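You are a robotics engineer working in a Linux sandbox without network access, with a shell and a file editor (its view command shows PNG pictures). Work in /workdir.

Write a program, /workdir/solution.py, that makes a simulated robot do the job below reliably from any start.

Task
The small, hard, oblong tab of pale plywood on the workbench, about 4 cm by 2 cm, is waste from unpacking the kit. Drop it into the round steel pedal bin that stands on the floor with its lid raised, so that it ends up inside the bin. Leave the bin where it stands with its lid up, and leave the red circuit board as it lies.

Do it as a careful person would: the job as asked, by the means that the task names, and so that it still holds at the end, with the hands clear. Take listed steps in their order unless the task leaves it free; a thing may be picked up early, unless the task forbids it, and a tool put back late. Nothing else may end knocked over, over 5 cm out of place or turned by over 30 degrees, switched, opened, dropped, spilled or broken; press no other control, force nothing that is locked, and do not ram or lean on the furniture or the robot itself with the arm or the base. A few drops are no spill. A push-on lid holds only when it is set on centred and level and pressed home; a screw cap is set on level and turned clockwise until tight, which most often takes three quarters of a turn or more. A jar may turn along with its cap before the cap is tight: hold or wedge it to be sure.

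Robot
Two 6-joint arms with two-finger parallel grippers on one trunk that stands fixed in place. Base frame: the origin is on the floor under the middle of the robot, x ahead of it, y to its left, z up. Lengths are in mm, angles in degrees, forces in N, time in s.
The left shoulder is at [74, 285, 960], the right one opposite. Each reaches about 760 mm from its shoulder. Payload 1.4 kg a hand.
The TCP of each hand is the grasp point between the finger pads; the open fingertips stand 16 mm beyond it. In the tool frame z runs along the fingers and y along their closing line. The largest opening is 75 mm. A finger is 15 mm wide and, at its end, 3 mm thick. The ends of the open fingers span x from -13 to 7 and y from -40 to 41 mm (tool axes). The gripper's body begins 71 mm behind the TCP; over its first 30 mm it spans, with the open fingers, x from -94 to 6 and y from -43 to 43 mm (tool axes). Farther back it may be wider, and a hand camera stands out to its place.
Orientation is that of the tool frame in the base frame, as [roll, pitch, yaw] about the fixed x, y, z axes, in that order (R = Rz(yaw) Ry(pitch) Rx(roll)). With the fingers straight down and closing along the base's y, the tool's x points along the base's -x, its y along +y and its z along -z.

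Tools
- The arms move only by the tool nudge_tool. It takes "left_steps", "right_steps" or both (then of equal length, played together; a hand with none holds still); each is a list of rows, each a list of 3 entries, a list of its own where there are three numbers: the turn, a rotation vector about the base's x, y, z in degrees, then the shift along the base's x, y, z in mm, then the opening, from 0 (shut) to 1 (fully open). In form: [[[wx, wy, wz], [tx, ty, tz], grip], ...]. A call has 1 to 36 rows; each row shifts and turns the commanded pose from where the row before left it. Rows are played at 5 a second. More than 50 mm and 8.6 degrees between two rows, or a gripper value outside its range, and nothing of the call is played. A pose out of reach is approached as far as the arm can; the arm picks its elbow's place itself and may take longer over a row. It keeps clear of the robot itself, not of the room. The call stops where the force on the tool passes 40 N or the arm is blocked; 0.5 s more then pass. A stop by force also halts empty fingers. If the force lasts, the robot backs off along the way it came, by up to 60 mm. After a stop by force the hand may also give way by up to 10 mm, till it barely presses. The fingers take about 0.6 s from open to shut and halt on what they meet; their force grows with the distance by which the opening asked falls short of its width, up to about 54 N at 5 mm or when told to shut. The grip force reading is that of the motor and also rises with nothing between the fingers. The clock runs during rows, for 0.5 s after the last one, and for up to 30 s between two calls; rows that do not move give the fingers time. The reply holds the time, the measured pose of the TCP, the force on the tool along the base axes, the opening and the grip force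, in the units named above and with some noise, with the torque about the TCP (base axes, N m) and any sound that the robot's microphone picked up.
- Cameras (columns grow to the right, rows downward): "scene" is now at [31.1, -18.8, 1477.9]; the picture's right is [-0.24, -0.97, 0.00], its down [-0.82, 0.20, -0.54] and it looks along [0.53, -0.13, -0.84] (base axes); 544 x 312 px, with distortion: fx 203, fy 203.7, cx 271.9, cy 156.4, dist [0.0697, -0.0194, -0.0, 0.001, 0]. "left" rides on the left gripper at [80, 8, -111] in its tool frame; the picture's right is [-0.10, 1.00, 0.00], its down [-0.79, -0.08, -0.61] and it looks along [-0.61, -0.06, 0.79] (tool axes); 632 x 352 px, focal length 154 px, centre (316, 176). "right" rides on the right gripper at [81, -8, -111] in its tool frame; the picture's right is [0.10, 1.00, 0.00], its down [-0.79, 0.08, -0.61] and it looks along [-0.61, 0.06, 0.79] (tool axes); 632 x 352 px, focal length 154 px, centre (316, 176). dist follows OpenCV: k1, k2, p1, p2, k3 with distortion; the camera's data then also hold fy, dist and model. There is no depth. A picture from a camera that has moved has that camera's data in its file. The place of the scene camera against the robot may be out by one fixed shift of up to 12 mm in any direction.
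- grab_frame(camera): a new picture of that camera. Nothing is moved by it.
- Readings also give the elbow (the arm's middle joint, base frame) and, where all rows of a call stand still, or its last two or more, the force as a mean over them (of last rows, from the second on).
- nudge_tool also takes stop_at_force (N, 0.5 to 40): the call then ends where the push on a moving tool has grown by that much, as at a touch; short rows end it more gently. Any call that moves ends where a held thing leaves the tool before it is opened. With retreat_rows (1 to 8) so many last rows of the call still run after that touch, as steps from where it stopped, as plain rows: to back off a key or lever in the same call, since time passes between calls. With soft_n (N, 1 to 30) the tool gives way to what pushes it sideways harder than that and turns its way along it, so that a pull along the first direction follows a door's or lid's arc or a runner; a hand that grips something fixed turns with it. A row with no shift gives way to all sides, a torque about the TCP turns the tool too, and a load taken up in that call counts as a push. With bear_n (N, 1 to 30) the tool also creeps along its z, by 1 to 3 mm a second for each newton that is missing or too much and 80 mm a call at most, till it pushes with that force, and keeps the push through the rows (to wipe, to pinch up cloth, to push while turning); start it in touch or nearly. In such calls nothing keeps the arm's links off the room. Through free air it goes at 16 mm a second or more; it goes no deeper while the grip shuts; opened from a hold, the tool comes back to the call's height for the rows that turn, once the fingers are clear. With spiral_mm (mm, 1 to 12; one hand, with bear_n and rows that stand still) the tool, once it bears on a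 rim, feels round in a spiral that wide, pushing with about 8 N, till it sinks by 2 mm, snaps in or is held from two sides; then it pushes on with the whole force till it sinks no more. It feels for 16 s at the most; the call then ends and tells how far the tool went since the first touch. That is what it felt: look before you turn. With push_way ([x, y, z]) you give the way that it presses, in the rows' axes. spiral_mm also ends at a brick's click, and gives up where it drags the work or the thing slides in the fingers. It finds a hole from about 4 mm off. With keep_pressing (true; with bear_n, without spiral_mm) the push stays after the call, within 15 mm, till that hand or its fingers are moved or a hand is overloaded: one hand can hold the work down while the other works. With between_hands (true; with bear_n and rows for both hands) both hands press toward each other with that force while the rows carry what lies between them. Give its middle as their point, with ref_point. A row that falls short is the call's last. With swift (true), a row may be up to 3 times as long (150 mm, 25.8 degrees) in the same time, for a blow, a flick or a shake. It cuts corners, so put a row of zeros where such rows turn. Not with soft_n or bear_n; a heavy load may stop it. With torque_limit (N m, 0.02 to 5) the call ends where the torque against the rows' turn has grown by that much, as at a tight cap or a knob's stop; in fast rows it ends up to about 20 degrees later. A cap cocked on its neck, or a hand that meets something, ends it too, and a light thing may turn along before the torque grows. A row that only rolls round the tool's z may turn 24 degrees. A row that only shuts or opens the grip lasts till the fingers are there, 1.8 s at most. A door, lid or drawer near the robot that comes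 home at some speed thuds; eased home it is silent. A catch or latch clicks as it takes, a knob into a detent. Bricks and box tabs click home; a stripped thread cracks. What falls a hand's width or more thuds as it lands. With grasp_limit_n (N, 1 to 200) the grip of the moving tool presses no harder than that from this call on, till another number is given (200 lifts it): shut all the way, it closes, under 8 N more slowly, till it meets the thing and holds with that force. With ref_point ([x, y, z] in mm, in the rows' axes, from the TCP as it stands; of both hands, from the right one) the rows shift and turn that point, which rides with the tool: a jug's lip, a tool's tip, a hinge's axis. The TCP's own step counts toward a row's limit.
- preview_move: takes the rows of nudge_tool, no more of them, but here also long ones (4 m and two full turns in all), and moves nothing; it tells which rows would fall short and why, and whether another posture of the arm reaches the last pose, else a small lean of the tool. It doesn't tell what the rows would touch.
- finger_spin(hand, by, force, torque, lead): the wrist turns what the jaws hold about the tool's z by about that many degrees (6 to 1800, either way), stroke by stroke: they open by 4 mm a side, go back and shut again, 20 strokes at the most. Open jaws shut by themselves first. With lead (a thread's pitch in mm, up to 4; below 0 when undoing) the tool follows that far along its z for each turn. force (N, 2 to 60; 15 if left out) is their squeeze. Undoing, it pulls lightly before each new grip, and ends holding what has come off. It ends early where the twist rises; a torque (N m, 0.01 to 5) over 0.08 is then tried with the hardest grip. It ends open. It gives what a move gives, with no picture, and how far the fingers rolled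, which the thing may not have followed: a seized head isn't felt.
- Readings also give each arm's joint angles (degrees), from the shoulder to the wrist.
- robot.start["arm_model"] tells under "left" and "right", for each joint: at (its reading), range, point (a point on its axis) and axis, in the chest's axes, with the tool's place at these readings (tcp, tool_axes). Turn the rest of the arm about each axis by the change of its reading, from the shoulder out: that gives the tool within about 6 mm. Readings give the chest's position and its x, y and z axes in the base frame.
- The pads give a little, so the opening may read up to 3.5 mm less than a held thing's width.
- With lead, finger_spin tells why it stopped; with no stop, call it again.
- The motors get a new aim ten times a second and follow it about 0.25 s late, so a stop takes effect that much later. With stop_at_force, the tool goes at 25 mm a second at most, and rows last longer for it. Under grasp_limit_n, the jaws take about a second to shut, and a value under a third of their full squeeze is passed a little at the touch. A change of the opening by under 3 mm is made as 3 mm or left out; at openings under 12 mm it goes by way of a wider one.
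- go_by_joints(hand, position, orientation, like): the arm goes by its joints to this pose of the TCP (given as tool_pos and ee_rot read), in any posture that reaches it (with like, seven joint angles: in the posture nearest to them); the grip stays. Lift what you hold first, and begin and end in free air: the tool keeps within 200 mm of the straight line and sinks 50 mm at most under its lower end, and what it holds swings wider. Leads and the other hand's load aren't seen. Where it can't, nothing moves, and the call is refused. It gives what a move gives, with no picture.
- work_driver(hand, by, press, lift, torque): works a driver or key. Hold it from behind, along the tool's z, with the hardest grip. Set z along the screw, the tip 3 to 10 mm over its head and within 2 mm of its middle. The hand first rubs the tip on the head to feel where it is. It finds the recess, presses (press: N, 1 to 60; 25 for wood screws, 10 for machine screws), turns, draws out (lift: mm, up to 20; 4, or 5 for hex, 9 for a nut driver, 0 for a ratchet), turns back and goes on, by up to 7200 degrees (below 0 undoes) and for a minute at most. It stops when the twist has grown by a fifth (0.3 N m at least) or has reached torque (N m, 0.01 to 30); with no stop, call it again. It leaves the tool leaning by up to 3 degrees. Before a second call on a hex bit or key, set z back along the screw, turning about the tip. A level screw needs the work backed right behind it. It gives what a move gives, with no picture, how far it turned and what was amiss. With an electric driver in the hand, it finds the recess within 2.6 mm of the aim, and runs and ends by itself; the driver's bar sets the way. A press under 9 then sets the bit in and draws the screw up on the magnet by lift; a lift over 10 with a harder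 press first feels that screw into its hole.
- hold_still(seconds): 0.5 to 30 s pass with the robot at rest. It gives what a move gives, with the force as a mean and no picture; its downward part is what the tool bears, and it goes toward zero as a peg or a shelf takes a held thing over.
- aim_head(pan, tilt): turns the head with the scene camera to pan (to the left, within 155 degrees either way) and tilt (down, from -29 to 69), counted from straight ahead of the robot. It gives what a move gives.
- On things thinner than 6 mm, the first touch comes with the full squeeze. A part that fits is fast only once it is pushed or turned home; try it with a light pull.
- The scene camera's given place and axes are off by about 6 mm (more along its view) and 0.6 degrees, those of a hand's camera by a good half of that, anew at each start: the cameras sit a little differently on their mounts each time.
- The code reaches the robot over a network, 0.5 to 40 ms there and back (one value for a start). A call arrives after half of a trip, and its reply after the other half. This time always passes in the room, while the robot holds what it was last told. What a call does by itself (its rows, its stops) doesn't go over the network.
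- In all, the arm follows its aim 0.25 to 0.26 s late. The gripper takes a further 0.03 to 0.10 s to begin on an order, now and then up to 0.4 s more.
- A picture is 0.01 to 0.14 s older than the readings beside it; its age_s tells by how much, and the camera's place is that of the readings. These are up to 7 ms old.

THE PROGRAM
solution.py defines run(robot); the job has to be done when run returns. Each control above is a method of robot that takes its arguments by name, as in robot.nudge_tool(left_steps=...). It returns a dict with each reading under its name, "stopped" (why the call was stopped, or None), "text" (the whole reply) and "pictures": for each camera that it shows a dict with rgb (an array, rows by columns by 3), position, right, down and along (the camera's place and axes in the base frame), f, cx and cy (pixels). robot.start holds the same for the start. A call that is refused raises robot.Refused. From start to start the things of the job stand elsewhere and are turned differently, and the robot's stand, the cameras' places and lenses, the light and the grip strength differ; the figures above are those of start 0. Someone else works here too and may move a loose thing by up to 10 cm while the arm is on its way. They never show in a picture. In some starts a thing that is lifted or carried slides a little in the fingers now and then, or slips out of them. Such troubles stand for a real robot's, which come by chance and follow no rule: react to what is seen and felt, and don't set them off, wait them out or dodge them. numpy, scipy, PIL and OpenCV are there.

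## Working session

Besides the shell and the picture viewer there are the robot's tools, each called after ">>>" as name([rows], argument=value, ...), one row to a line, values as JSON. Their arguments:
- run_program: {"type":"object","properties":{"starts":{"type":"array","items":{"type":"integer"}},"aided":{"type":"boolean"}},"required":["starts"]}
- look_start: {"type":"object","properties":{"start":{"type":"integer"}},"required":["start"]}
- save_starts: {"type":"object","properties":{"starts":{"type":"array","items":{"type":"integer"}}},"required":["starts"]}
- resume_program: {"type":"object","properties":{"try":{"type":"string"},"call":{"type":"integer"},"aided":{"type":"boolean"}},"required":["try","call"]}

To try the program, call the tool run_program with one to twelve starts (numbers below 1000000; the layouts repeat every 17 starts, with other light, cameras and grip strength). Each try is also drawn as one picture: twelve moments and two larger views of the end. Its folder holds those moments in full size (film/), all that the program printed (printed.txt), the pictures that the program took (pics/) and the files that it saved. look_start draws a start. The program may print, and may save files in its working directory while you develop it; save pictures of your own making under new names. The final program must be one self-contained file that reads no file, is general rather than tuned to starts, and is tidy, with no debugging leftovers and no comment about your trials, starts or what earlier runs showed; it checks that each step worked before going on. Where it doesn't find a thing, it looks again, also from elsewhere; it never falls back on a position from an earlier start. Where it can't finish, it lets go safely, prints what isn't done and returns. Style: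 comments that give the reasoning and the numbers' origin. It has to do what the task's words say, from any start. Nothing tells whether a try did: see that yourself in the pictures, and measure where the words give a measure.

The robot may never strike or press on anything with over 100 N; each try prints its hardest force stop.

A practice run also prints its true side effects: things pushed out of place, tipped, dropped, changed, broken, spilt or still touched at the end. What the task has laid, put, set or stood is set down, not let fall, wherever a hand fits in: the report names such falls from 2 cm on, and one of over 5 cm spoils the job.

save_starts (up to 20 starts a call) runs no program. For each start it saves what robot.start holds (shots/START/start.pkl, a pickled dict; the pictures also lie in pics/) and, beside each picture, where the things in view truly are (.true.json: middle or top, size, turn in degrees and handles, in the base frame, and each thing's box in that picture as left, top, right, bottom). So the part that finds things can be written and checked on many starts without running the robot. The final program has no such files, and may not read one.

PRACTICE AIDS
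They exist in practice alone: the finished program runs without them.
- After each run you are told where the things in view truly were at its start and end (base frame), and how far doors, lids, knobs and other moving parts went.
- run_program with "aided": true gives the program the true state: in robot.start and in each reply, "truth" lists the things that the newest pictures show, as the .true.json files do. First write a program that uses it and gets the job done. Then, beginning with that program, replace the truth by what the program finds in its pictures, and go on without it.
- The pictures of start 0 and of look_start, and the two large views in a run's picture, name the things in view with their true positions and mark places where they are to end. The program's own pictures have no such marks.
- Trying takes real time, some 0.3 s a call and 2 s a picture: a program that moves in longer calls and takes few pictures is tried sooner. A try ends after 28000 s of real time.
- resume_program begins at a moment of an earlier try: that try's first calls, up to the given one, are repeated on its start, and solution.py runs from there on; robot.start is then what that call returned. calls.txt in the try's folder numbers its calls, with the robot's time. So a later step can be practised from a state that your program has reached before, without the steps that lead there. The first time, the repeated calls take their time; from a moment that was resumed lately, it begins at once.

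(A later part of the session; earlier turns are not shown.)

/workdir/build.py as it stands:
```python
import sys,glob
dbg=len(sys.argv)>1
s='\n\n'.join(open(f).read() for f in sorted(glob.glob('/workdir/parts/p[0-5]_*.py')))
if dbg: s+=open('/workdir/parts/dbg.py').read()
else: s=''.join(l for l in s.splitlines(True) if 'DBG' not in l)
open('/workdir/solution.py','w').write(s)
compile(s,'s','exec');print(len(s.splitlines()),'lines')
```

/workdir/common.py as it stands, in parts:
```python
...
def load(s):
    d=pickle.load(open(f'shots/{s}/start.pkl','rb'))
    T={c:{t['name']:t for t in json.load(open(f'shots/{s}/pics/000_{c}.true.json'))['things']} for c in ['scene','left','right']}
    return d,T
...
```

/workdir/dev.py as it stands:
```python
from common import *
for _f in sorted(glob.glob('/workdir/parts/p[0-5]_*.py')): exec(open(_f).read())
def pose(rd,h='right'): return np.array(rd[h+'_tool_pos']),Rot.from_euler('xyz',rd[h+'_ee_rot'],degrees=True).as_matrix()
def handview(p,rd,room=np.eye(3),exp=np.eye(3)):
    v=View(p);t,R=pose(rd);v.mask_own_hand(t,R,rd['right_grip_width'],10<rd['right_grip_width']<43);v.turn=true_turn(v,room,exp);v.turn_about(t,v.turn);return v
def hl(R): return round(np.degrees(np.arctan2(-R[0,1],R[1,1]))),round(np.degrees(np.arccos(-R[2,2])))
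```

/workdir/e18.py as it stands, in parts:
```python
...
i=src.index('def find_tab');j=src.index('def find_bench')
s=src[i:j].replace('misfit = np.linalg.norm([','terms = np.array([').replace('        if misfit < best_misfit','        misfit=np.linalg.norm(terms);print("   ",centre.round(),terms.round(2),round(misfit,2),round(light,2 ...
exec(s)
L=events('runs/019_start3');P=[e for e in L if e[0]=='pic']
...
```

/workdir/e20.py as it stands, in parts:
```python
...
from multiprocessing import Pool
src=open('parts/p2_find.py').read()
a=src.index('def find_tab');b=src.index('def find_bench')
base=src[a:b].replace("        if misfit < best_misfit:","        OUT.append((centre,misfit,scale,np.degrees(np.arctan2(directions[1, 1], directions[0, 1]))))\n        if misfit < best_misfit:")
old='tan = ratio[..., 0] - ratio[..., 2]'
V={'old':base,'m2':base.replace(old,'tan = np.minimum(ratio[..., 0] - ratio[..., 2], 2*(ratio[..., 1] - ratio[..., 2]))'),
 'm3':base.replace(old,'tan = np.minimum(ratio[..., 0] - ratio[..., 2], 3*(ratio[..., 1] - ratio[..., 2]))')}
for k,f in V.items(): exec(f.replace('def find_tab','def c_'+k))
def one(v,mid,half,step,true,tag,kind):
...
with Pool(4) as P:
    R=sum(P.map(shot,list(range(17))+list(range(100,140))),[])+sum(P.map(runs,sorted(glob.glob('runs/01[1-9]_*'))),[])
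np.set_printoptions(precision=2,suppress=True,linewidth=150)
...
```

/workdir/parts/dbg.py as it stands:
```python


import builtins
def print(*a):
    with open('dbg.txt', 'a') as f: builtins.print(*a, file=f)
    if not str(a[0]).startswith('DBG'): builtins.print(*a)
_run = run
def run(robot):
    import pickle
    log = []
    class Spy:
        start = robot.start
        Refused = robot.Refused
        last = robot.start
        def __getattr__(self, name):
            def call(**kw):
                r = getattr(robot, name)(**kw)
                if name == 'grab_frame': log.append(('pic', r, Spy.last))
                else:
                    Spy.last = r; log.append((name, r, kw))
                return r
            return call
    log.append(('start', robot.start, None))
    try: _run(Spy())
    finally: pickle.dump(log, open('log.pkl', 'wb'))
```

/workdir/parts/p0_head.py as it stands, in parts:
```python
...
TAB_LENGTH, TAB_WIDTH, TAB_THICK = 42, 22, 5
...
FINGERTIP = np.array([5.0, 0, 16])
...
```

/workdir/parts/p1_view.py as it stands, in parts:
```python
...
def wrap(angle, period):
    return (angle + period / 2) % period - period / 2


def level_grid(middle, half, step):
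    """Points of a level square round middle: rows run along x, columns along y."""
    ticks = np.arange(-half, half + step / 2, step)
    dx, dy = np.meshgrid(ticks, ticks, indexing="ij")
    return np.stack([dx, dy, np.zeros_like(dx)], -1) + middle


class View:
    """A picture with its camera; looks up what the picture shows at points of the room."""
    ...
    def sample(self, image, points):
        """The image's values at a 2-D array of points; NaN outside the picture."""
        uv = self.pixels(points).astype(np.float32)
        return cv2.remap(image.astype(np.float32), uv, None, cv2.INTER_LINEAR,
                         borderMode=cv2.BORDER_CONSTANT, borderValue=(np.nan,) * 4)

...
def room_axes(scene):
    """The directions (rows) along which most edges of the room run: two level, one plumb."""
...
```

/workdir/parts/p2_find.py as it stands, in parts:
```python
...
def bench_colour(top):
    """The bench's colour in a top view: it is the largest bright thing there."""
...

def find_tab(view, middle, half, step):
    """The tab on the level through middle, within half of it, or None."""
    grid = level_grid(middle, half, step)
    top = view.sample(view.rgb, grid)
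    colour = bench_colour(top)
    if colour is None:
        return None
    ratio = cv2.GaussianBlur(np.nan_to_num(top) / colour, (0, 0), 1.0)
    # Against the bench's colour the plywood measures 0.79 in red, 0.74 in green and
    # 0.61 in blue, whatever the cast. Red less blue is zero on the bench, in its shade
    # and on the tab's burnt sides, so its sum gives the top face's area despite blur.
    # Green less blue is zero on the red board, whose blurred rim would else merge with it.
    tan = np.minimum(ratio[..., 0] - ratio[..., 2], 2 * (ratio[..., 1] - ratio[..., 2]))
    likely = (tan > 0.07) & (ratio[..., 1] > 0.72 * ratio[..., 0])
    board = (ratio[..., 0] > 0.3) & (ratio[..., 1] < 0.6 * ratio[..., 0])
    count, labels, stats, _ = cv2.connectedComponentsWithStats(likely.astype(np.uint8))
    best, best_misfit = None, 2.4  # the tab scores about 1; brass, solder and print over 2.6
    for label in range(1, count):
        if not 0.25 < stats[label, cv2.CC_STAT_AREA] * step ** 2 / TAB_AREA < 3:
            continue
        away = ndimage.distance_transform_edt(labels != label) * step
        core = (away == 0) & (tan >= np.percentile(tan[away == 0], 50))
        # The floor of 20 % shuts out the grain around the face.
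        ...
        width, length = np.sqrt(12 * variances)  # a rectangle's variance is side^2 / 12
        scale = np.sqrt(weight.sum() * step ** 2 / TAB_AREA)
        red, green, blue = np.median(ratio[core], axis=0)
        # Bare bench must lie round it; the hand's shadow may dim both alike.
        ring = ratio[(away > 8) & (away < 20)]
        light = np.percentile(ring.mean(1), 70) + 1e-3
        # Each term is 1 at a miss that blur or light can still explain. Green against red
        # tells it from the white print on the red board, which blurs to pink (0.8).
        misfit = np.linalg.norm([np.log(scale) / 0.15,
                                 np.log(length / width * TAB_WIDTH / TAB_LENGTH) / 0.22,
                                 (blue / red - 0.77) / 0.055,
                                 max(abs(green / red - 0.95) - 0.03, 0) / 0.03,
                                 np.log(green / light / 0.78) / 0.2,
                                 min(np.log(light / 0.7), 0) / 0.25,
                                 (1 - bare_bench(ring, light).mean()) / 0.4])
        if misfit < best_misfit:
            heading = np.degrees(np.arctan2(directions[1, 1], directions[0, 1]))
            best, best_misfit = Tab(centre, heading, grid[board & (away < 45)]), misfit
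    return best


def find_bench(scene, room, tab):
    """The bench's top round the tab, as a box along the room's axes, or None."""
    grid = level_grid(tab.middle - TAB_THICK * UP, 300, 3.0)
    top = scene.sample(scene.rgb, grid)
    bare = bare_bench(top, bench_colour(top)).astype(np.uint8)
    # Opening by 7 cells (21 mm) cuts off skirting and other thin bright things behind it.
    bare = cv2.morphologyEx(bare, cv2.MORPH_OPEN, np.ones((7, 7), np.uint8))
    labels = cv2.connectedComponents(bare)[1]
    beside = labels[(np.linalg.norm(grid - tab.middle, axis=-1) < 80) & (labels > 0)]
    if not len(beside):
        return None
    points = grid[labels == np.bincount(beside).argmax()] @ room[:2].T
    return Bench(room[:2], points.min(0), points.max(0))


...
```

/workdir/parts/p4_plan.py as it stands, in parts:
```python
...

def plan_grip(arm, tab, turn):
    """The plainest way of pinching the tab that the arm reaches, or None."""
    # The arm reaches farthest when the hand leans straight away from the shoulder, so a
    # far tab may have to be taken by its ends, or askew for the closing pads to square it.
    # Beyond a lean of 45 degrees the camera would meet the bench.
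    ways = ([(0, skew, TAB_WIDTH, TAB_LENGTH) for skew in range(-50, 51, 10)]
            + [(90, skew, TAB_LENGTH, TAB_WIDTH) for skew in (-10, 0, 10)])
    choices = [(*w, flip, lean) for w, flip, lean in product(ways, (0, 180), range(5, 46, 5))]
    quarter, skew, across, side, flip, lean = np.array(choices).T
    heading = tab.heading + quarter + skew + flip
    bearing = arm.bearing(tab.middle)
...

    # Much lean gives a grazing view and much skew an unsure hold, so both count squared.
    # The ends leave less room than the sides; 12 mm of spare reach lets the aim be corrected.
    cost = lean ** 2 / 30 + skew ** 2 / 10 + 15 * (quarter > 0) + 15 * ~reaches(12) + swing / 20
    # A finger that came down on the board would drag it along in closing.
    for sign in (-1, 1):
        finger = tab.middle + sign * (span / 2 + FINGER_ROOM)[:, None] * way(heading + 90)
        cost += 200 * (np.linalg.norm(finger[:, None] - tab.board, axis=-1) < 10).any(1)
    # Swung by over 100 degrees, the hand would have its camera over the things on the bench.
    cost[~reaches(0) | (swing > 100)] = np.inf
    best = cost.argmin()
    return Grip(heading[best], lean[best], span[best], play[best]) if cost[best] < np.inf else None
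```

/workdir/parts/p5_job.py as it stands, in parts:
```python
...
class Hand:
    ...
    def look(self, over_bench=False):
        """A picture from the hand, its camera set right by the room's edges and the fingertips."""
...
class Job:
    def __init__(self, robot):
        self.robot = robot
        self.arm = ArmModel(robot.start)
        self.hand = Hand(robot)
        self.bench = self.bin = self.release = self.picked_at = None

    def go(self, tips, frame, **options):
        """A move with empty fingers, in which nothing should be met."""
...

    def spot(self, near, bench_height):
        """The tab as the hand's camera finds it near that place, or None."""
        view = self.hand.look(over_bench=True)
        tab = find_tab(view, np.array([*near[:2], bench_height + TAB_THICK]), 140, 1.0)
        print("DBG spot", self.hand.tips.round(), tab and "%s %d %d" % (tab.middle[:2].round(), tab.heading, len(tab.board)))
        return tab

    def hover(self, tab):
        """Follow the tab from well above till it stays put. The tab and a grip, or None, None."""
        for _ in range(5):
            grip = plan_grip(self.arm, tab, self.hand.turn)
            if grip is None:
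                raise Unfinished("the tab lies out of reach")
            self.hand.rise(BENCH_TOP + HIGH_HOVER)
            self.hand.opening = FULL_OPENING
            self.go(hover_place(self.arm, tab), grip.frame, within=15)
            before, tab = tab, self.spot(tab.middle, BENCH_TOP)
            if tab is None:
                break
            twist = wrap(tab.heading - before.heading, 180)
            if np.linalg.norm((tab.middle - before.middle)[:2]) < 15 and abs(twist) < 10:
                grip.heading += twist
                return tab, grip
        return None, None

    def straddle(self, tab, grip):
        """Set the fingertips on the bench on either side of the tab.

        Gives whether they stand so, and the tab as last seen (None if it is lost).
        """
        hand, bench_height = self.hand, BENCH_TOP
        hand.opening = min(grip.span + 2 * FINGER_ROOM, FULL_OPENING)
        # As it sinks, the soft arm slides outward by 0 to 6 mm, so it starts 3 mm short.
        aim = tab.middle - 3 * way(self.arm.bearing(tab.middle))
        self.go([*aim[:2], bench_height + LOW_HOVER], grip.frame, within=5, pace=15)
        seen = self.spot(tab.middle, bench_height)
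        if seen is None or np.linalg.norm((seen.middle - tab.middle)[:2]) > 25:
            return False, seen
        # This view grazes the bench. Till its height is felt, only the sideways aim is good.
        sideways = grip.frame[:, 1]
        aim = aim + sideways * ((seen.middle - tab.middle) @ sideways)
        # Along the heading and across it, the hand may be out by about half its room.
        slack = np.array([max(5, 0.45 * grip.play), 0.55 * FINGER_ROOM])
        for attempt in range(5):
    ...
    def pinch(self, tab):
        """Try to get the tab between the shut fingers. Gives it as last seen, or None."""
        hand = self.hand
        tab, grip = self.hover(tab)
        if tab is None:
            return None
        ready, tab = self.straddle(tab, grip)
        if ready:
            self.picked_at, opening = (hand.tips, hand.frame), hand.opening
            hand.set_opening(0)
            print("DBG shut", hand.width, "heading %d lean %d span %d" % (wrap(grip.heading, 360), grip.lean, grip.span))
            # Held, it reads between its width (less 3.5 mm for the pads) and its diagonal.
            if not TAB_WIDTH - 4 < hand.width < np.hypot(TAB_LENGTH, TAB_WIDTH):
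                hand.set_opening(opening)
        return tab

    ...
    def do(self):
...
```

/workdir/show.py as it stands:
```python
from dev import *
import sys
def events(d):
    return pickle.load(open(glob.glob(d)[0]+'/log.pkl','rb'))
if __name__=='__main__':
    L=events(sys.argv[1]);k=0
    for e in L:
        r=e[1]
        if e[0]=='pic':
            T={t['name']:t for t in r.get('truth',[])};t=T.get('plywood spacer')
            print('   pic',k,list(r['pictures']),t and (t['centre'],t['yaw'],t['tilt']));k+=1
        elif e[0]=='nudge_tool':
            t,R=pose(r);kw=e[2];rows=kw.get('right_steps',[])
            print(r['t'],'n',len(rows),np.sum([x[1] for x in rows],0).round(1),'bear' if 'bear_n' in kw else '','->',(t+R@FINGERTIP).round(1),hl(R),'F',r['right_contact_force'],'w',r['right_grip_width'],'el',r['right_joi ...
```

View /workdir/pics/m.png

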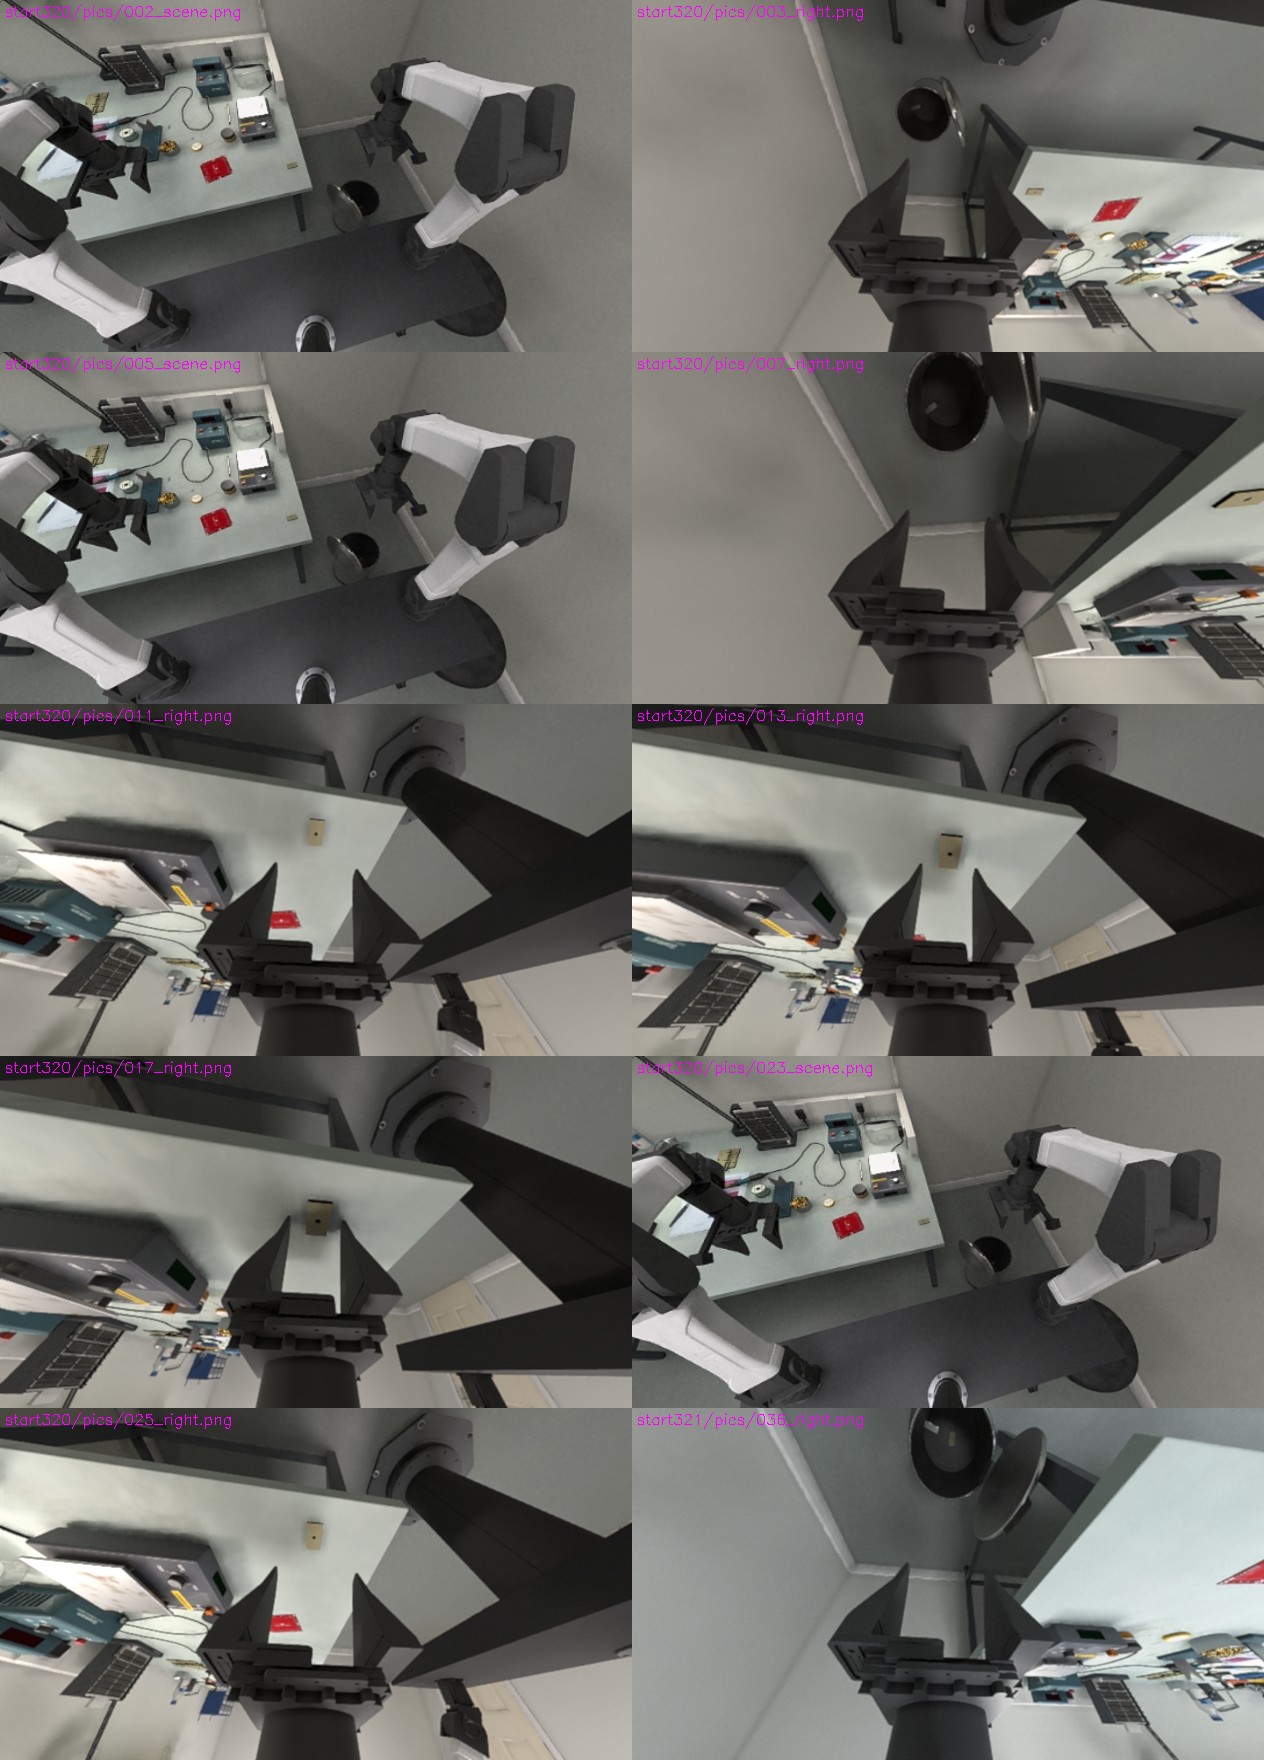

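```bash
cd /workdir && cat > e21.py <<'EOF'
from dev import *
import sys
src=open('parts/p2_find.py').read()
i=src.index('def find_tab');j=src.index('def find_bench')
s=src[i:j].replace('misfit = np.linalg.norm([','terms = np.array([').replace('        if misfit < best_misfit','        misfit=np.linalg.norm(terms);print("   ",centre.round(),terms.round(2),round(misfit,2),round(light,2))\n        if misfit < best_misfit')
exec(s)
def pic(f):
    p=json.load(open(f+'.json'));p['rgb']=cv2.imread(f+'.png')[...,::-1];return p
d='runs/023_start320/pics/'
room=room_axes(View(pic(d+'000_scene')))
ims=[]
for k in ('011','013','017','031'):
    v=View(pic(d+k+'_right'))
    mid=np.array([495,-45,765.])
    print(k);find_tab(v,mid,140,1.0)
    top=v.sample(v.rgb,level_grid(mid,140,1.0));colour=bench_colour(top);print('colour',colour)
    ratio = cv2.GaussianBlur(np.nan_to_num(top) / colour, (0, 0), 1.0)
    tan = np.minimum(ratio[..., 0] - ratio[..., 2], 2 * (ratio[..., 1] - ratio[..., 2]))
    print(ratio[135:146,135:146].mean((0,1)),ratio[170:176,135:146].mean((0,1)))
    g=lambda a:np.repeat(np.clip(a,0,255)[...,None],3,2)
    ims.append(np.vstack([np.nan_to_num(top)[...,::-1],g(128+tan*800),g((tan>0.07)*255)]))
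cv2.imwrite('pics/m.png',np.hstack(ims).astype(np.uint8))
EOF
python3 e21.py
```

```text
011
    [496. -31. 765.] [ 0.29  0.02 -0.47  0.08 -0.1   0.    0.  ] 0.56 1.0
colour [170.5635 173.126  165.001 ]
[0.8362122  0.7656238  0.61976606] [0.8227191  0.82074684 0.8082381 ]
013
    [494. -30. 765.] [ 0.38  0.18 -0.79  0.34 -1.44  0.    0.01] 1.73 1.0
colour [162.53226 165.12161 157.85257]
[0.6569388  0.59776425 0.47674718] [0.82284546 0.8209077  0.79775184]
017
    [493. -32. 765.] [ 0.33  0.23 -0.8   0.21 -2.61  0.    0.48] 2.8 0.86
colour [153.65726 156.46194 149.001  ]
[0.52554524 0.47728664 0.37840563] [0.72573555 0.7179779  0.6911022 ]
031
    [493. -31. 765.] [ 0.31  0.23 -1.16  0.41 -2.55  0.    0.5 ] 2.9 0.86
colour [136.001   138.53226 131.96976]
[0.5398234  0.48883513 0.38490504] [0.7298529  0.72197616 0.69469684]
```

View /workdir/pics/m.png

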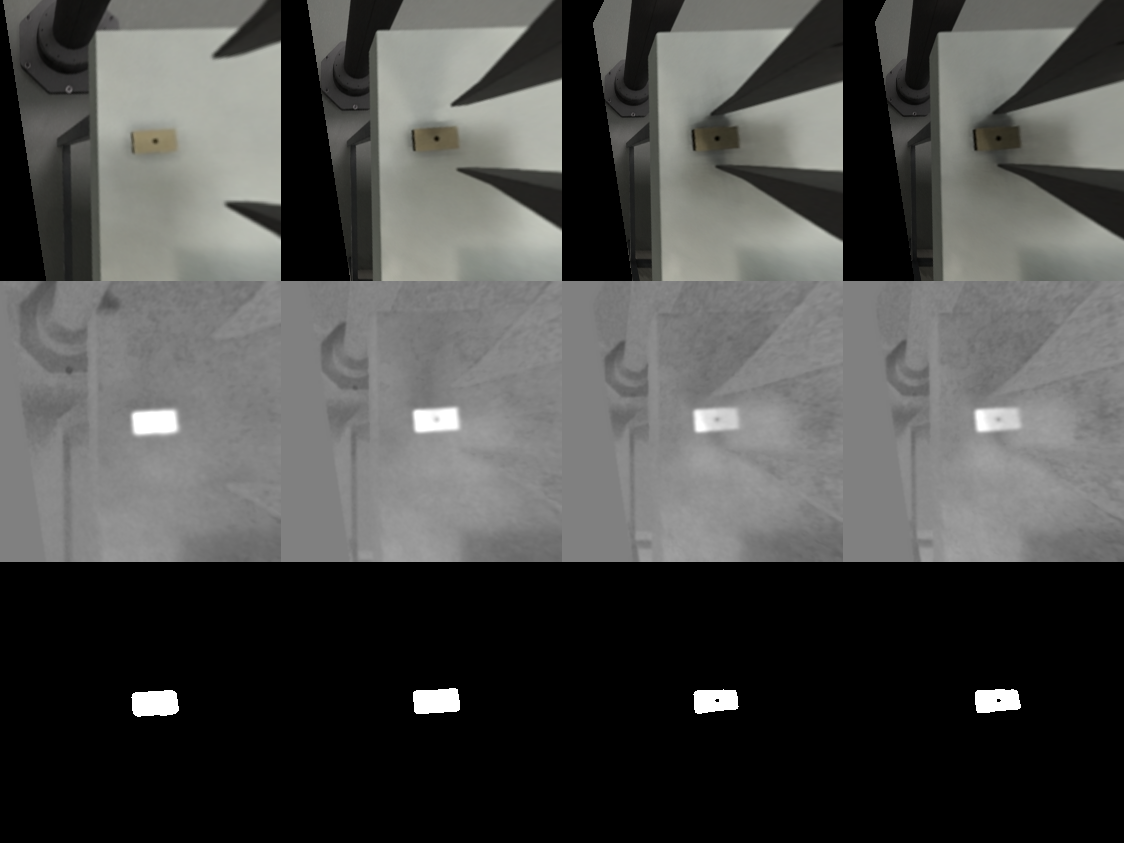

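```bash
cd /workdir && cat > e22.py <<'EOF'
from dev import *
import sys,os
from multiprocessing import Pool
src=open('parts/p2_find.py').read()
i=src.index('def find_tab');j=src.index('def find_bench')
s=src[i:j].replace('misfit = np.linalg.norm([','terms = np.array([').replace('        if misfit < best_misfit','        misfit=np.linalg.norm(terms);OUT.append((centre,terms,misfit,light,np.median(tan[core]),np.percentile(tan[away==0],10),np.percentile(tan[(away>4)&(away<25)],95)))\n        if misfit < best_misfit')
exec(s)
def pic(f):
    p=json.load(open(f+'.json'));p['rgb']=cv2.imread(f+'.png')[...,::-1];return p
def job(f):
    global OUT
    p=pic(f[:-4]);v=View(p)
    # tool frame from camera
    A=np.array([[0.10,1,0],[-0.79,0.08,-0.61],[-0.61,0.06,0.79]]);R=(np.linalg.inv(A)@v.axes).T
    tips=v.origin+R@(FINGERTIP-[81,-8,-111])
    if not 740<tips[2]<792:return None
    OUT=[];find_tab(v,np.r_[tips[:2],(tips[2] if tips[2]<772 else 760)+5],140,1.)
    near=[o for o in OUT if np.linalg.norm(o[0][:2]-tips[:2])<35]
    return f,tips,min(near,key=lambda o:o[2]) if near else None
F=[f for f in sorted(glob.glob('runs/01[5-9]_*/pics/*_right.png')+glob.glob('runs/02*/pics/*_right.png'))]
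with Pool(2) as P:R=[r for r in P.map(job,F) if r]
np.set_printoptions(precision=2,suppress=True,linewidth=170)
print(len(R),'none:',[(r[0][5:17],r[0][-13:-10],int(r[1][2])) for r in R if r[2] is None])
R=[r for r in R if r[2] is not None]
A=np.array([np.r_[r[2][1],r[2][2:]] for r in R])
print('scale aspect b/r g/r green light ring | misfit light tancore tan10 tanring95');print(np.percentile(A,[0,3,10,50,90,97,100],axis=0))
seen=set()
for r in sorted(R,key=lambda r:-r[2][2]):
    if r[0][:17] in seen:continue
    seen.add(r[0][:17])
    if len(seen)<14:print(r[0][5:17],r[0][-13:-10],int(r[1][2]),np.r_[r[2][1],r[2][2:]])
EOF
python3 e22.py
```

```text
152 none: [('017_start201', '013', 782), ('017_start208', '015', 785), ('017_start209', '013', 784), ('017_start210', '014', 785), ('019_start4/p', '028', 773), ('019_start5/p', '013', 786), ('022_start306', '014', 784), ('022_start310', '013', 787), ('022_start311', '017', 785), ('023_start315', '013', 786), ('023_start316', '013', 786), ('023_start318', '018', 788), ('023_start322', '014', 786)]
scale aspect b/r g/r green light ring | misfit light tancore tan10 tanring95
[[-1.09 -1.25 -1.13  0.   -2.68 -0.37  0.    0.21  0.64  0.11  0.08  0.  ]
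 [-0.54 -0.84 -0.95  0.   -2.55  0.    0.    0.27  0.71  0.12  0.08  0.  ]
 [-0.13 -0.65 -0.81  0.   -1.46  0.    0.    0.39  0.78  0.13  0.08  0.01]
 [ 0.25 -0.   -0.32  0.08 -0.27  0.    0.3   0.94  0.87  0.17  0.1   0.02]
 [ 0.68  0.36 -0.07  0.38  0.22  0.    0.81  1.94  0.99  0.2   0.1   0.04]
 [ 1.13  0.65  0.24  0.46  0.38  0.    1.03  2.86  1.01  0.21  0.11  0.04]
 [ 3.13  0.85  0.54  0.55  1.57  0.    1.24  3.59  1.03  0.23  0.11  0.05]]
019_start4/p 018 773 [ 3.13  0.81 -0.41  0.41 -1.36  0.    0.46  3.59  0.86  0.14  0.08  0.02]
023_start320 076 761 [ 0.29  0.2  -0.99  0.39 -2.68  0.    0.49  2.94  0.86  0.13  0.08  0.04]
020_start3/p 044 760 [ 0.76 -1.25 -0.31  0.    1.07 -0.37  1.24  2.25  0.64  0.16  0.09  0.02]
022_start310 024 782 [ 1.57  0.69 -0.5   0.16 -0.97  0.    0.05  2.04  0.94  0.16  0.09  0.02]
019_start8/p 046 760 [ 0.05  0.1  -0.07  0.    1.57  0.    0.82  1.77  0.83  0.23  0.11  0.03]
018_start4/p 013 780 [ 1.16  0.59 -0.37  0.   -1.06  0.    0.14  1.73  0.88  0.15  0.09  0.01]
019_start3/p 073 781 [ 0.81 -0.98 -0.39  0.01 -0.27  0.    1.03  1.7   0.87  0.18  0.09  0.02]
017_start209 036 761 [ 0.01  0.39 -0.66  0.35 -1.42  0.    0.38  1.69  0.73  0.12  0.09  0.02]
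017_start205 025 763 [-0.73  0.36  0.54  0.   -1.19  0.    0.62  1.66  1.    0.12  0.08  0.01]
022_start307 017 783 [ 0.59  0.03 -0.55  0.   -1.45  0.    0.03  1.66  1.01  0.16  0.09  0.02]
023_start315 044 766 [ 0.62 -0.68 -0.73  0.33 -1.05  0.    0.41  1.66  0.86  0.16  0.09  0.04]
021_start4/p 034 765 [ 0.55  0.62 -0.39  0.07 -1.27  0.    0.41  1.62  0.87  0.14  0.09  0.01]
023_start322 045 757 [ 0.54 -0.61  0.48  0.    0.41 -0.33  1.16  1.58  0.65  0.11  0.08  0.03]
```

```bash
cd /workdir && python3 - <<'EOF'
def sub(f,a,b,n=1):
    s=open(f).read();assert s.count(a)==n,(f,a,s.count(a));open(f,'w').write(s.replace(a,b))
f='parts/p2_find.py'
sub(f,'''def find_tab(view, middle, half, step):
    """The tab on the level through middle, within half of it, or None."""
''','''def find_tab(view, middle, half, step, known=False):
    """The tab on the level through middle, within half of it, or None.

    With known, a close look has just shown it at middle.
    """
''')
sub(f,'''    likely = (tan > 0.07) & (ratio[..., 1] > 0.72 * ratio[..., 0])
''','''    # The limit is about half of the tab's share of red, in light or shade, and over the grain.
    likely = (tan > np.maximum(0.05, 0.09 * ratio[..., 0])) & (ratio[..., 1] > 0.72 * ratio[..., 0])
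''')
sub(f,'''        if misfit < best_misfit:
''','''        # Between the fingers it may lie in twice as deep a shadow as the bench round it,
        # so in its known place a far poorer likeness will do.
        if known and np.linalg.norm(centre - middle) < 25:
            misfit /= 2.5
        if misfit < best_misfit:
''')
f='parts/p4_plan.py'
sub(f,'''def plan_grip(arm, tab, turn):
    """The plainest way of pinching the tab that the arm reaches, or None."""
''','''def plan_grip(arm, tab, turn, tried):
    """The plainest way of pinching the tab that the arm reaches, or None.

    tried holds the places and grips of the tries so far.
    """
''')
sub(f,'''    # Swung by over 100''','''    # Where a grip has not worked, another gives another view, shadow and hold.
    for place, grip in tried:
        if np.linalg.norm((place - tab.middle)[:2]) < 25:
            cost += 30 * (np.hypot(wrap(heading - grip.heading, 360), lean - grip.lean) < 13)
    # Swung by over 100''')
f='parts/p5_job.py'
sub(f,'''        self.bench = self.bin = self.release = self.picked_at = None
''','''        self.bench = self.bin = self.release = self.picked_at = None
        self.tried = []
''')
sub(f,'''    def spot(self, near, bench_height):''','''    def spot(self, near, bench_height, known=False):''')
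sub(f,'''bench_height + TAB_THICK]), 140, 1.0)''','''bench_height + TAB_THICK]), 140, 1.0, known)''')
sub(f,'''plan_grip(self.arm, tab, self.hand.turn)''','''plan_grip(self.arm, tab, self.hand.turn, self.tried)''')
sub(f,'''self.spot(tab.middle, bench_height)''','''self.spot(tab.middle, bench_height, known=True)''',2)
sub(f,'''        ready, tab = self.straddle(tab, grip)
''','''        self.tried.append((tab.middle, grip))
        ready, tab = self.straddle(tab, grip)
''')
s=open('e20.py').read()
a=s.index("old='tan");b=s.index("for k,f in V.items")
s=s[:a]+'''old='tan > np.maximum(0.05, 0.09 * ratio[..., 0])'
V={'old':base.replace(old,'tan > 0.07'),'r9':base,'r8':base.replace('0.09 *','0.08 *'),'r11':base.replace('0.09 *','0.11 *')}
'''+s[b:]
s=s.replace("runs/01[1-9]_*","runs/0[12]*")
open('e20.py','w').write(s)
EOF
python3 e20.py; python3 e21.py
```

```text
start old 57 missed 1 false 0 true pct [0.89 1.18 1.62] false min [2.73 2.98 3.19] err [ 9.02 16.65] yaw [1.16 3.48] scale [1.   1.04 1.09]
      [(136, 9), (102, np.float64(2.2)), (9, np.float64(1.4)), (120, np.float64(1.3)), (137, np.float64(1.3)), (119, np.float64(1.2))]
start r9 57 missed 1 false 0 true pct [0.88 1.24 1.62] false min [3.33 3.57 3.6 ] err [ 8.96 16.69] yaw [1.15 3.5 ] scale [1.   1.04 1.08]
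      [(136, 9), (102, np.float64(2.2)), (9, np.float64(1.3)), (137, np.float64(1.3)), (120, np.float64(1.3)), (15, np.float64(1.3))]
start r8 57 missed 1 false 0 true pct [0.91 1.28 1.67] false min [3.22 3.25 3.31] err [ 9.   16.67] yaw [1.12 3.48] scale [1.01 1.05 1.09]
      [(136, 9), (102, np.float64(2.2)), (9, np.float64(1.4)), (120, np.float64(1.3)), (137, np.float64(1.3)), (15, np.float64(1.3))]
start r11 57 missed 1 false 0 true pct [0.78 1.15 1.52] false min [3.41 3.5  3.81] err [ 8.93 16.79] yaw [1.13 3.32] scale [0.98 1.02 1.07]
      [(136, 9), (102, np.float64(2.2)), (15, np.float64(1.2)), (9, np.float64(1.2)), (137, np.float64(1.2)), (120, np.float64(1.2))]
scene old 100 missed 6 false 0 true pct [0.78 1.11 9.  ] false min [2.4  2.79 2.82] err [11.43 23.25] yaw [1.36 4.42] scale [1.   1.04 1.1 ]
      [('011_start17:7', 9), ('011_start24:7', 9), ('011_start27:7', 9), ('011_start29:7', 9), ('011_start30:7', 9), ('011_start17:0', np.float64(3.1))]
scene r9 100 missed 6 false 0 true pct [0.77 1.18 9.  ] false min [2.59 2.78 2.89] err [11.39 23.21] yaw [1.26 4.42] scale [1.   1.04 1.09]
      [('011_start17:7', 9), ('011_start24:7', 9), ('011_start27:7', 9), ('011_start29:7', 9), ('011_start30:7', 9), ('011_start17:0', np.float64(3.0))]
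scene r8 100 missed 6 false 0 true pct [0.79 1.22 9.  ] false min [2.47 2.74 2.84] err [11.42 23.23] yaw [1.31 4.47] scale [1.   1.04 1.1 ]
      [('011_start17:7', 9), ('011_start24:7', 9), ('011_start27:7', 9), ('011_start29:7', 9), ('011_start30:7', 9), ('011_start17:0', np.float64(3.0))]
scene r11 100 missed 6 false 0 true pct [0.69 1.1  9.  ] false min [2.71 2.74 2.92] err [11.34 23.04] yaw [1.28 4.32] scale [0.98 1.03 1.07]
      [('011_start17:7', 9), ('011_start24:7', 9), ('011_start27:7', 9), ('011_start29:7', 9), ('011_start30:7', 9), ('011_start17:0', np.float64(3.1))]
hand old 207 missed 5 false 1 true pct [0.65 1.42 2.11] false min [2.27 2.64 2.8 ] err [ 4.95 15.08] yaw [0.61 4.27] scale [0.96 1.03 1.1 ]
      [('011_start27:5', 9), ('011_start27:6', 9), ('019_start4:7', 9), ('020_start6:10', 9), ('019_start4:6', np.float64(2.5)), ('011_start29:6', np.float64(2.1))]
hand r9 207 missed 6 false 1 true pct [0.68 1.43 2.13] false min [2.26 2.63 2.81] err [ 4.95 15.03] yaw [0.61 4.27] scale [0.96 1.03 1.1 ]
      [('011_start27:5', 9), ('011_start27:6', 9), ('019_start4:7', 9), ('020_start6:10', 9), ('011_start29:6', np.float64(3.4)), ('019_start4:6', np.float64(2.5))]
hand r8 207 missed 6 false 1 true pct [0.68 1.44 2.14] false min [2.24 2.65 2.8 ] err [ 4.95 15.03] yaw [0.61 4.28] scale [0.96 1.03 1.1 ]
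      [('011_start27:5', 9), ('011_start27:6', 9), ('019_start4:7', 9), ('020_start6:10', 9), ('011_start29:6', np.float64(3.4)), ('019_start4:6', np.float64(2.5))]
hand r11 207 missed 6 false 1 true pct [0.67 1.43 2.12] false min [2.3  2.59 2.86] err [ 4.95 15.02] yaw [0.61 4.27] scale [0.96 1.03 1.1 ]
      [('011_start27:5', 9), ('011_start27:6', 9), ('019_start4:7', 9), ('020_start6:10', 9), ('011_start29:6', np.float64(3.4)), ('019_start4:6', np.float64(2.5))]
011
    [496. -31. 765.] [ 0.29  0.02 -0.47  0.08 -0.1   0.    0.  ] 0.57 1.0
colour [170.5635 173.126  165.001 ]
[0.8362122  0.7656238  0.61976606] [0.8227191  0.82074684 0.8082381 ]
013
    [494. -30. 765.] [ 0.38  0.18 -0.77  0.32 -1.45  0.    0.02] 1.73 1.0
colour [162.53226 165.12161 157.85257]
[0.6569388  0.59776425 0.47674718] [0.82284546 0.8209077  0.79775184]
017
    [493. -32. 765.] [ 0.37  0.26 -0.79  0.12 -2.78  0.    0.48] 2.97 0.87
colour [153.65726 156.46194 149.001  ]
[0.52554524 0.47728664 0.37840563] [0.72573555 0.7179779  0.6911022 ]
031
    [493. -31. 765.] [ 0.39  0.26 -1.13  0.36 -2.86  0.    0.51] 3.17 0.87
colour [136.001   138.53226 131.96976]
[0.5398234  0.48883513 0.38490504] [0.7298529  0.72197616 0.69469684]
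```

```bash
cd /workdir && cat > e23.py <<'EOF'
from show import *
src=open('parts/p2_find.py').read()
i=src.index('def find_tab');j=src.index('def find_bench')
s=src[i:j].replace('misfit = np.linalg.norm([','terms = np.array([').replace('        if known and','        misfit=np.linalg.norm(terms);print("   ",centre.round(),terms.round(2),round(misfit,2),round(light,2))\n        if known and')
exec(s)
ims=[]
for d,k in (('011_start29',6),('020_start6',10),('019_start4',7)):
    P=[e for e in events('runs/'+d) if e[0]=='pic']
    v=handview(P[k][1]['pictures']['right'],P[k][2]);t,R=pose(P[k][2])
    mid=np.r_[t[:2],765.]
    print(d,k,t+R@FINGERTIP,[x['centre'] for x in P[k][1]['truth'] if x['name'][0:3]=='ply']);find_tab(v,mid,140,1.0)
    top=v.sample(v.rgb,level_grid(mid,140,1.0));colour=bench_colour(top)
    ratio = cv2.GaussianBlur(np.nan_to_num(top) / colour, (0, 0), 1.0)
    tan = np.minimum(ratio[..., 0] - ratio[..., 2], 2 * (ratio[..., 1] - ratio[..., 2]))
    g=lambda a:np.repeat(np.clip(a,0,255)[...,None],3,2)
    ims.append(np.vstack([np.nan_to_num(top)[...,::-1],g(128+tan*800),g((tan>0.07)*155+(tan > np.maximum(0.05, 0.09 * ratio[..., 0]))*100)]))
cv2.imwrite('pics/m.png',np.hstack(ims).astype(np.uint8))
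EOF
python3 e23.py
```

```text
011_start29 6 [558.30671751 -44.84422835 760.32763665] [[643.0, -49.0, 762.0]]
    [642. -58. 765.] [-2.53 -1.84 -0.88  0.   -0.02  0.    1.07] 3.42 0.98
020_start6 10 [ 684.98279776 -105.10606798  750.06601722] [[689.0, -103.0, 762.0]]
    [ 648. -125.  765.] [-2.06 -0.15 -0.07  0.36 -0.25  0.    0.8 ] 2.26 0.73
    [668.  23. 765.] [-3.99  1.62 -4.37  5.3  -3.44  0.    1.37] 8.91 0.93
019_start4 7 [525.26215647 -46.86157557 773.54284273] [[525.0, -55.0, 762.0]]
    [553. -33. 765.] [ 2.02 -0.21 -0.28  0.28 -1.5   0.    0.62] 2.63 0.88
```

View /workdir/pics/m.png

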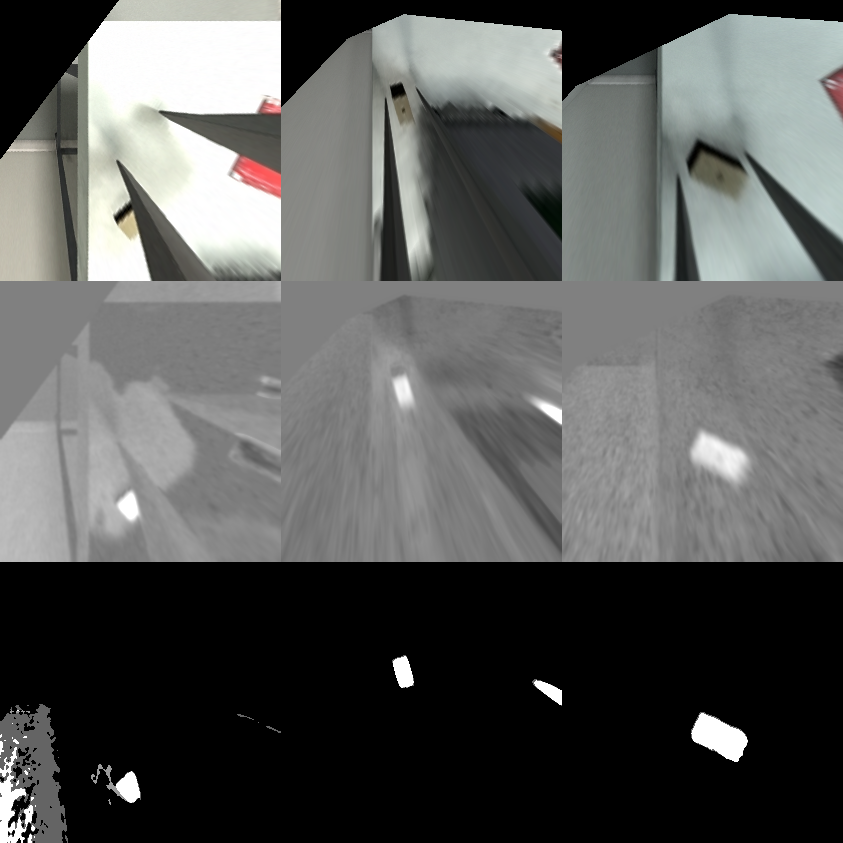

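```bash
cd /workdir && python3 - <<'EOF'
def sub(f,a,b,n=1):
    s=open(f).read();assert s.count(a)==n,(f,a,s.count(a));open(f,'w').write(s.replace(a,b))
f='parts/p2_find.py'
sub(f,'''    # The limit is about half of the tab's share of red, in light or shade, and over the grain.
    likely = (tan > np.maximum(0.05, 0.09 * ratio[..., 0])) & (ratio[..., 1] > 0.72 * ratio[..., 0])
''','''    # On the tab that is 0.23 of the red, in light or shade; grain and tint stay under 0.06.
    likely = tan > np.maximum(0.06, 0.09 * ratio[..., 0])
    likely &= ratio[..., 1] > 0.72 * ratio[..., 0]
''')
sub('parts/p5_job.py','''        view = self.hand.look(over_bench=True)
        tab = find_tab(view, np.array([*near[:2], bench_height + TAB_THICK]), 140, 1.0, known)
        print("DBG spot", self.hand.tips.round(), tab and "%s %d %d" % (tab.middle[:2].round(), tab.heading, len(tab.board)))
        return tab
''','''        middle = np.array([*near[:2], bench_height + TAB_THICK])
        tab = find_tab(self.hand.look(over_bench=True), middle, 140, 1.0, known)
        print("DBG spot", self.hand.tips.round(), tab and "%s %d %d" % (tab.middle[:2].round(), tab.heading, len(tab.board)))
        return tab
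''')
EOF
python3 build.py dbg
```

```text
1003 lines
```

>>> run_program(starts=[320], aided=true)

```text
start 320: the program ran to its end; ended at 47 s after 30 calls; force stops 0; side effects: none; picture: runs/024_start320/film.png
truly, at the start (base frame, mm): plywood spacer middle [495.0, -45.0, 762.0], turned -87.0 degrees; pedal bin middle [451.0, -387.0, 172.0], turned 25.0 degrees; heater board middle [553.0, 241.0, 761.0], turned -165.0 degrees; brass wool tip cleaner middle [685.0, 405.0, 781.0], turned -90.0 degrees; solder wick reel middle [683.0, 294.0, 764.0], turned -80.0 degrees; iron rest middle [740.0, 485.0, 793.0], turned -90.0 degrees; flux jar lid middle [700.0, 180.0, 792.0], turned -90.0 degrees; flux jar middle [700.0, 180.0, 777.0], turned -90.0 degrees
truly, at the end (base frame, mm): plywood spacer middle [467.0, -391.0, 26.0], turned 167.0 degrees; pedal bin middle [451.0, -387.0, 172.0], turned 25.0 degrees; heater board middle [553.0, 241.0, 761.0], turned -165.0 degrees; brass wool tip cleaner middle [685.0, 405.0, 781.0], turned -90.0 degrees; solder wick reel middle [683.0, 294.0, 764.0], turned -80.0 degrees; iron rest middle [740.0, 485.0, 793.0], turned -90.0 degrees; flux jar lid middle [700.0, 180.0, 792.0], turned -90.0 degrees; flux jar middle [700.0, 180.0, 777.0], turned -90.0 degrees
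truly, parts that move: pedal bin lid turns from 0 (shut) to 94 (open) degrees: 94 at the start, 94 to 94 on the way, 94 at the end; hot plate switch slides from 0 (shut) to 12 (open) mm: 0 at the start, 0 to 0 on the way, 0 at the end; hot plate dial turns from 0 (shut) to 240 (open) degrees: 0 at the start, 0 to 0 on the way, 0 at the end; pedal turns from 0 (shut) to 6 (open) degrees: -0 at the start, -0 to -0 on the way, -0 at the end
Done: the tab lies in the bin.
```

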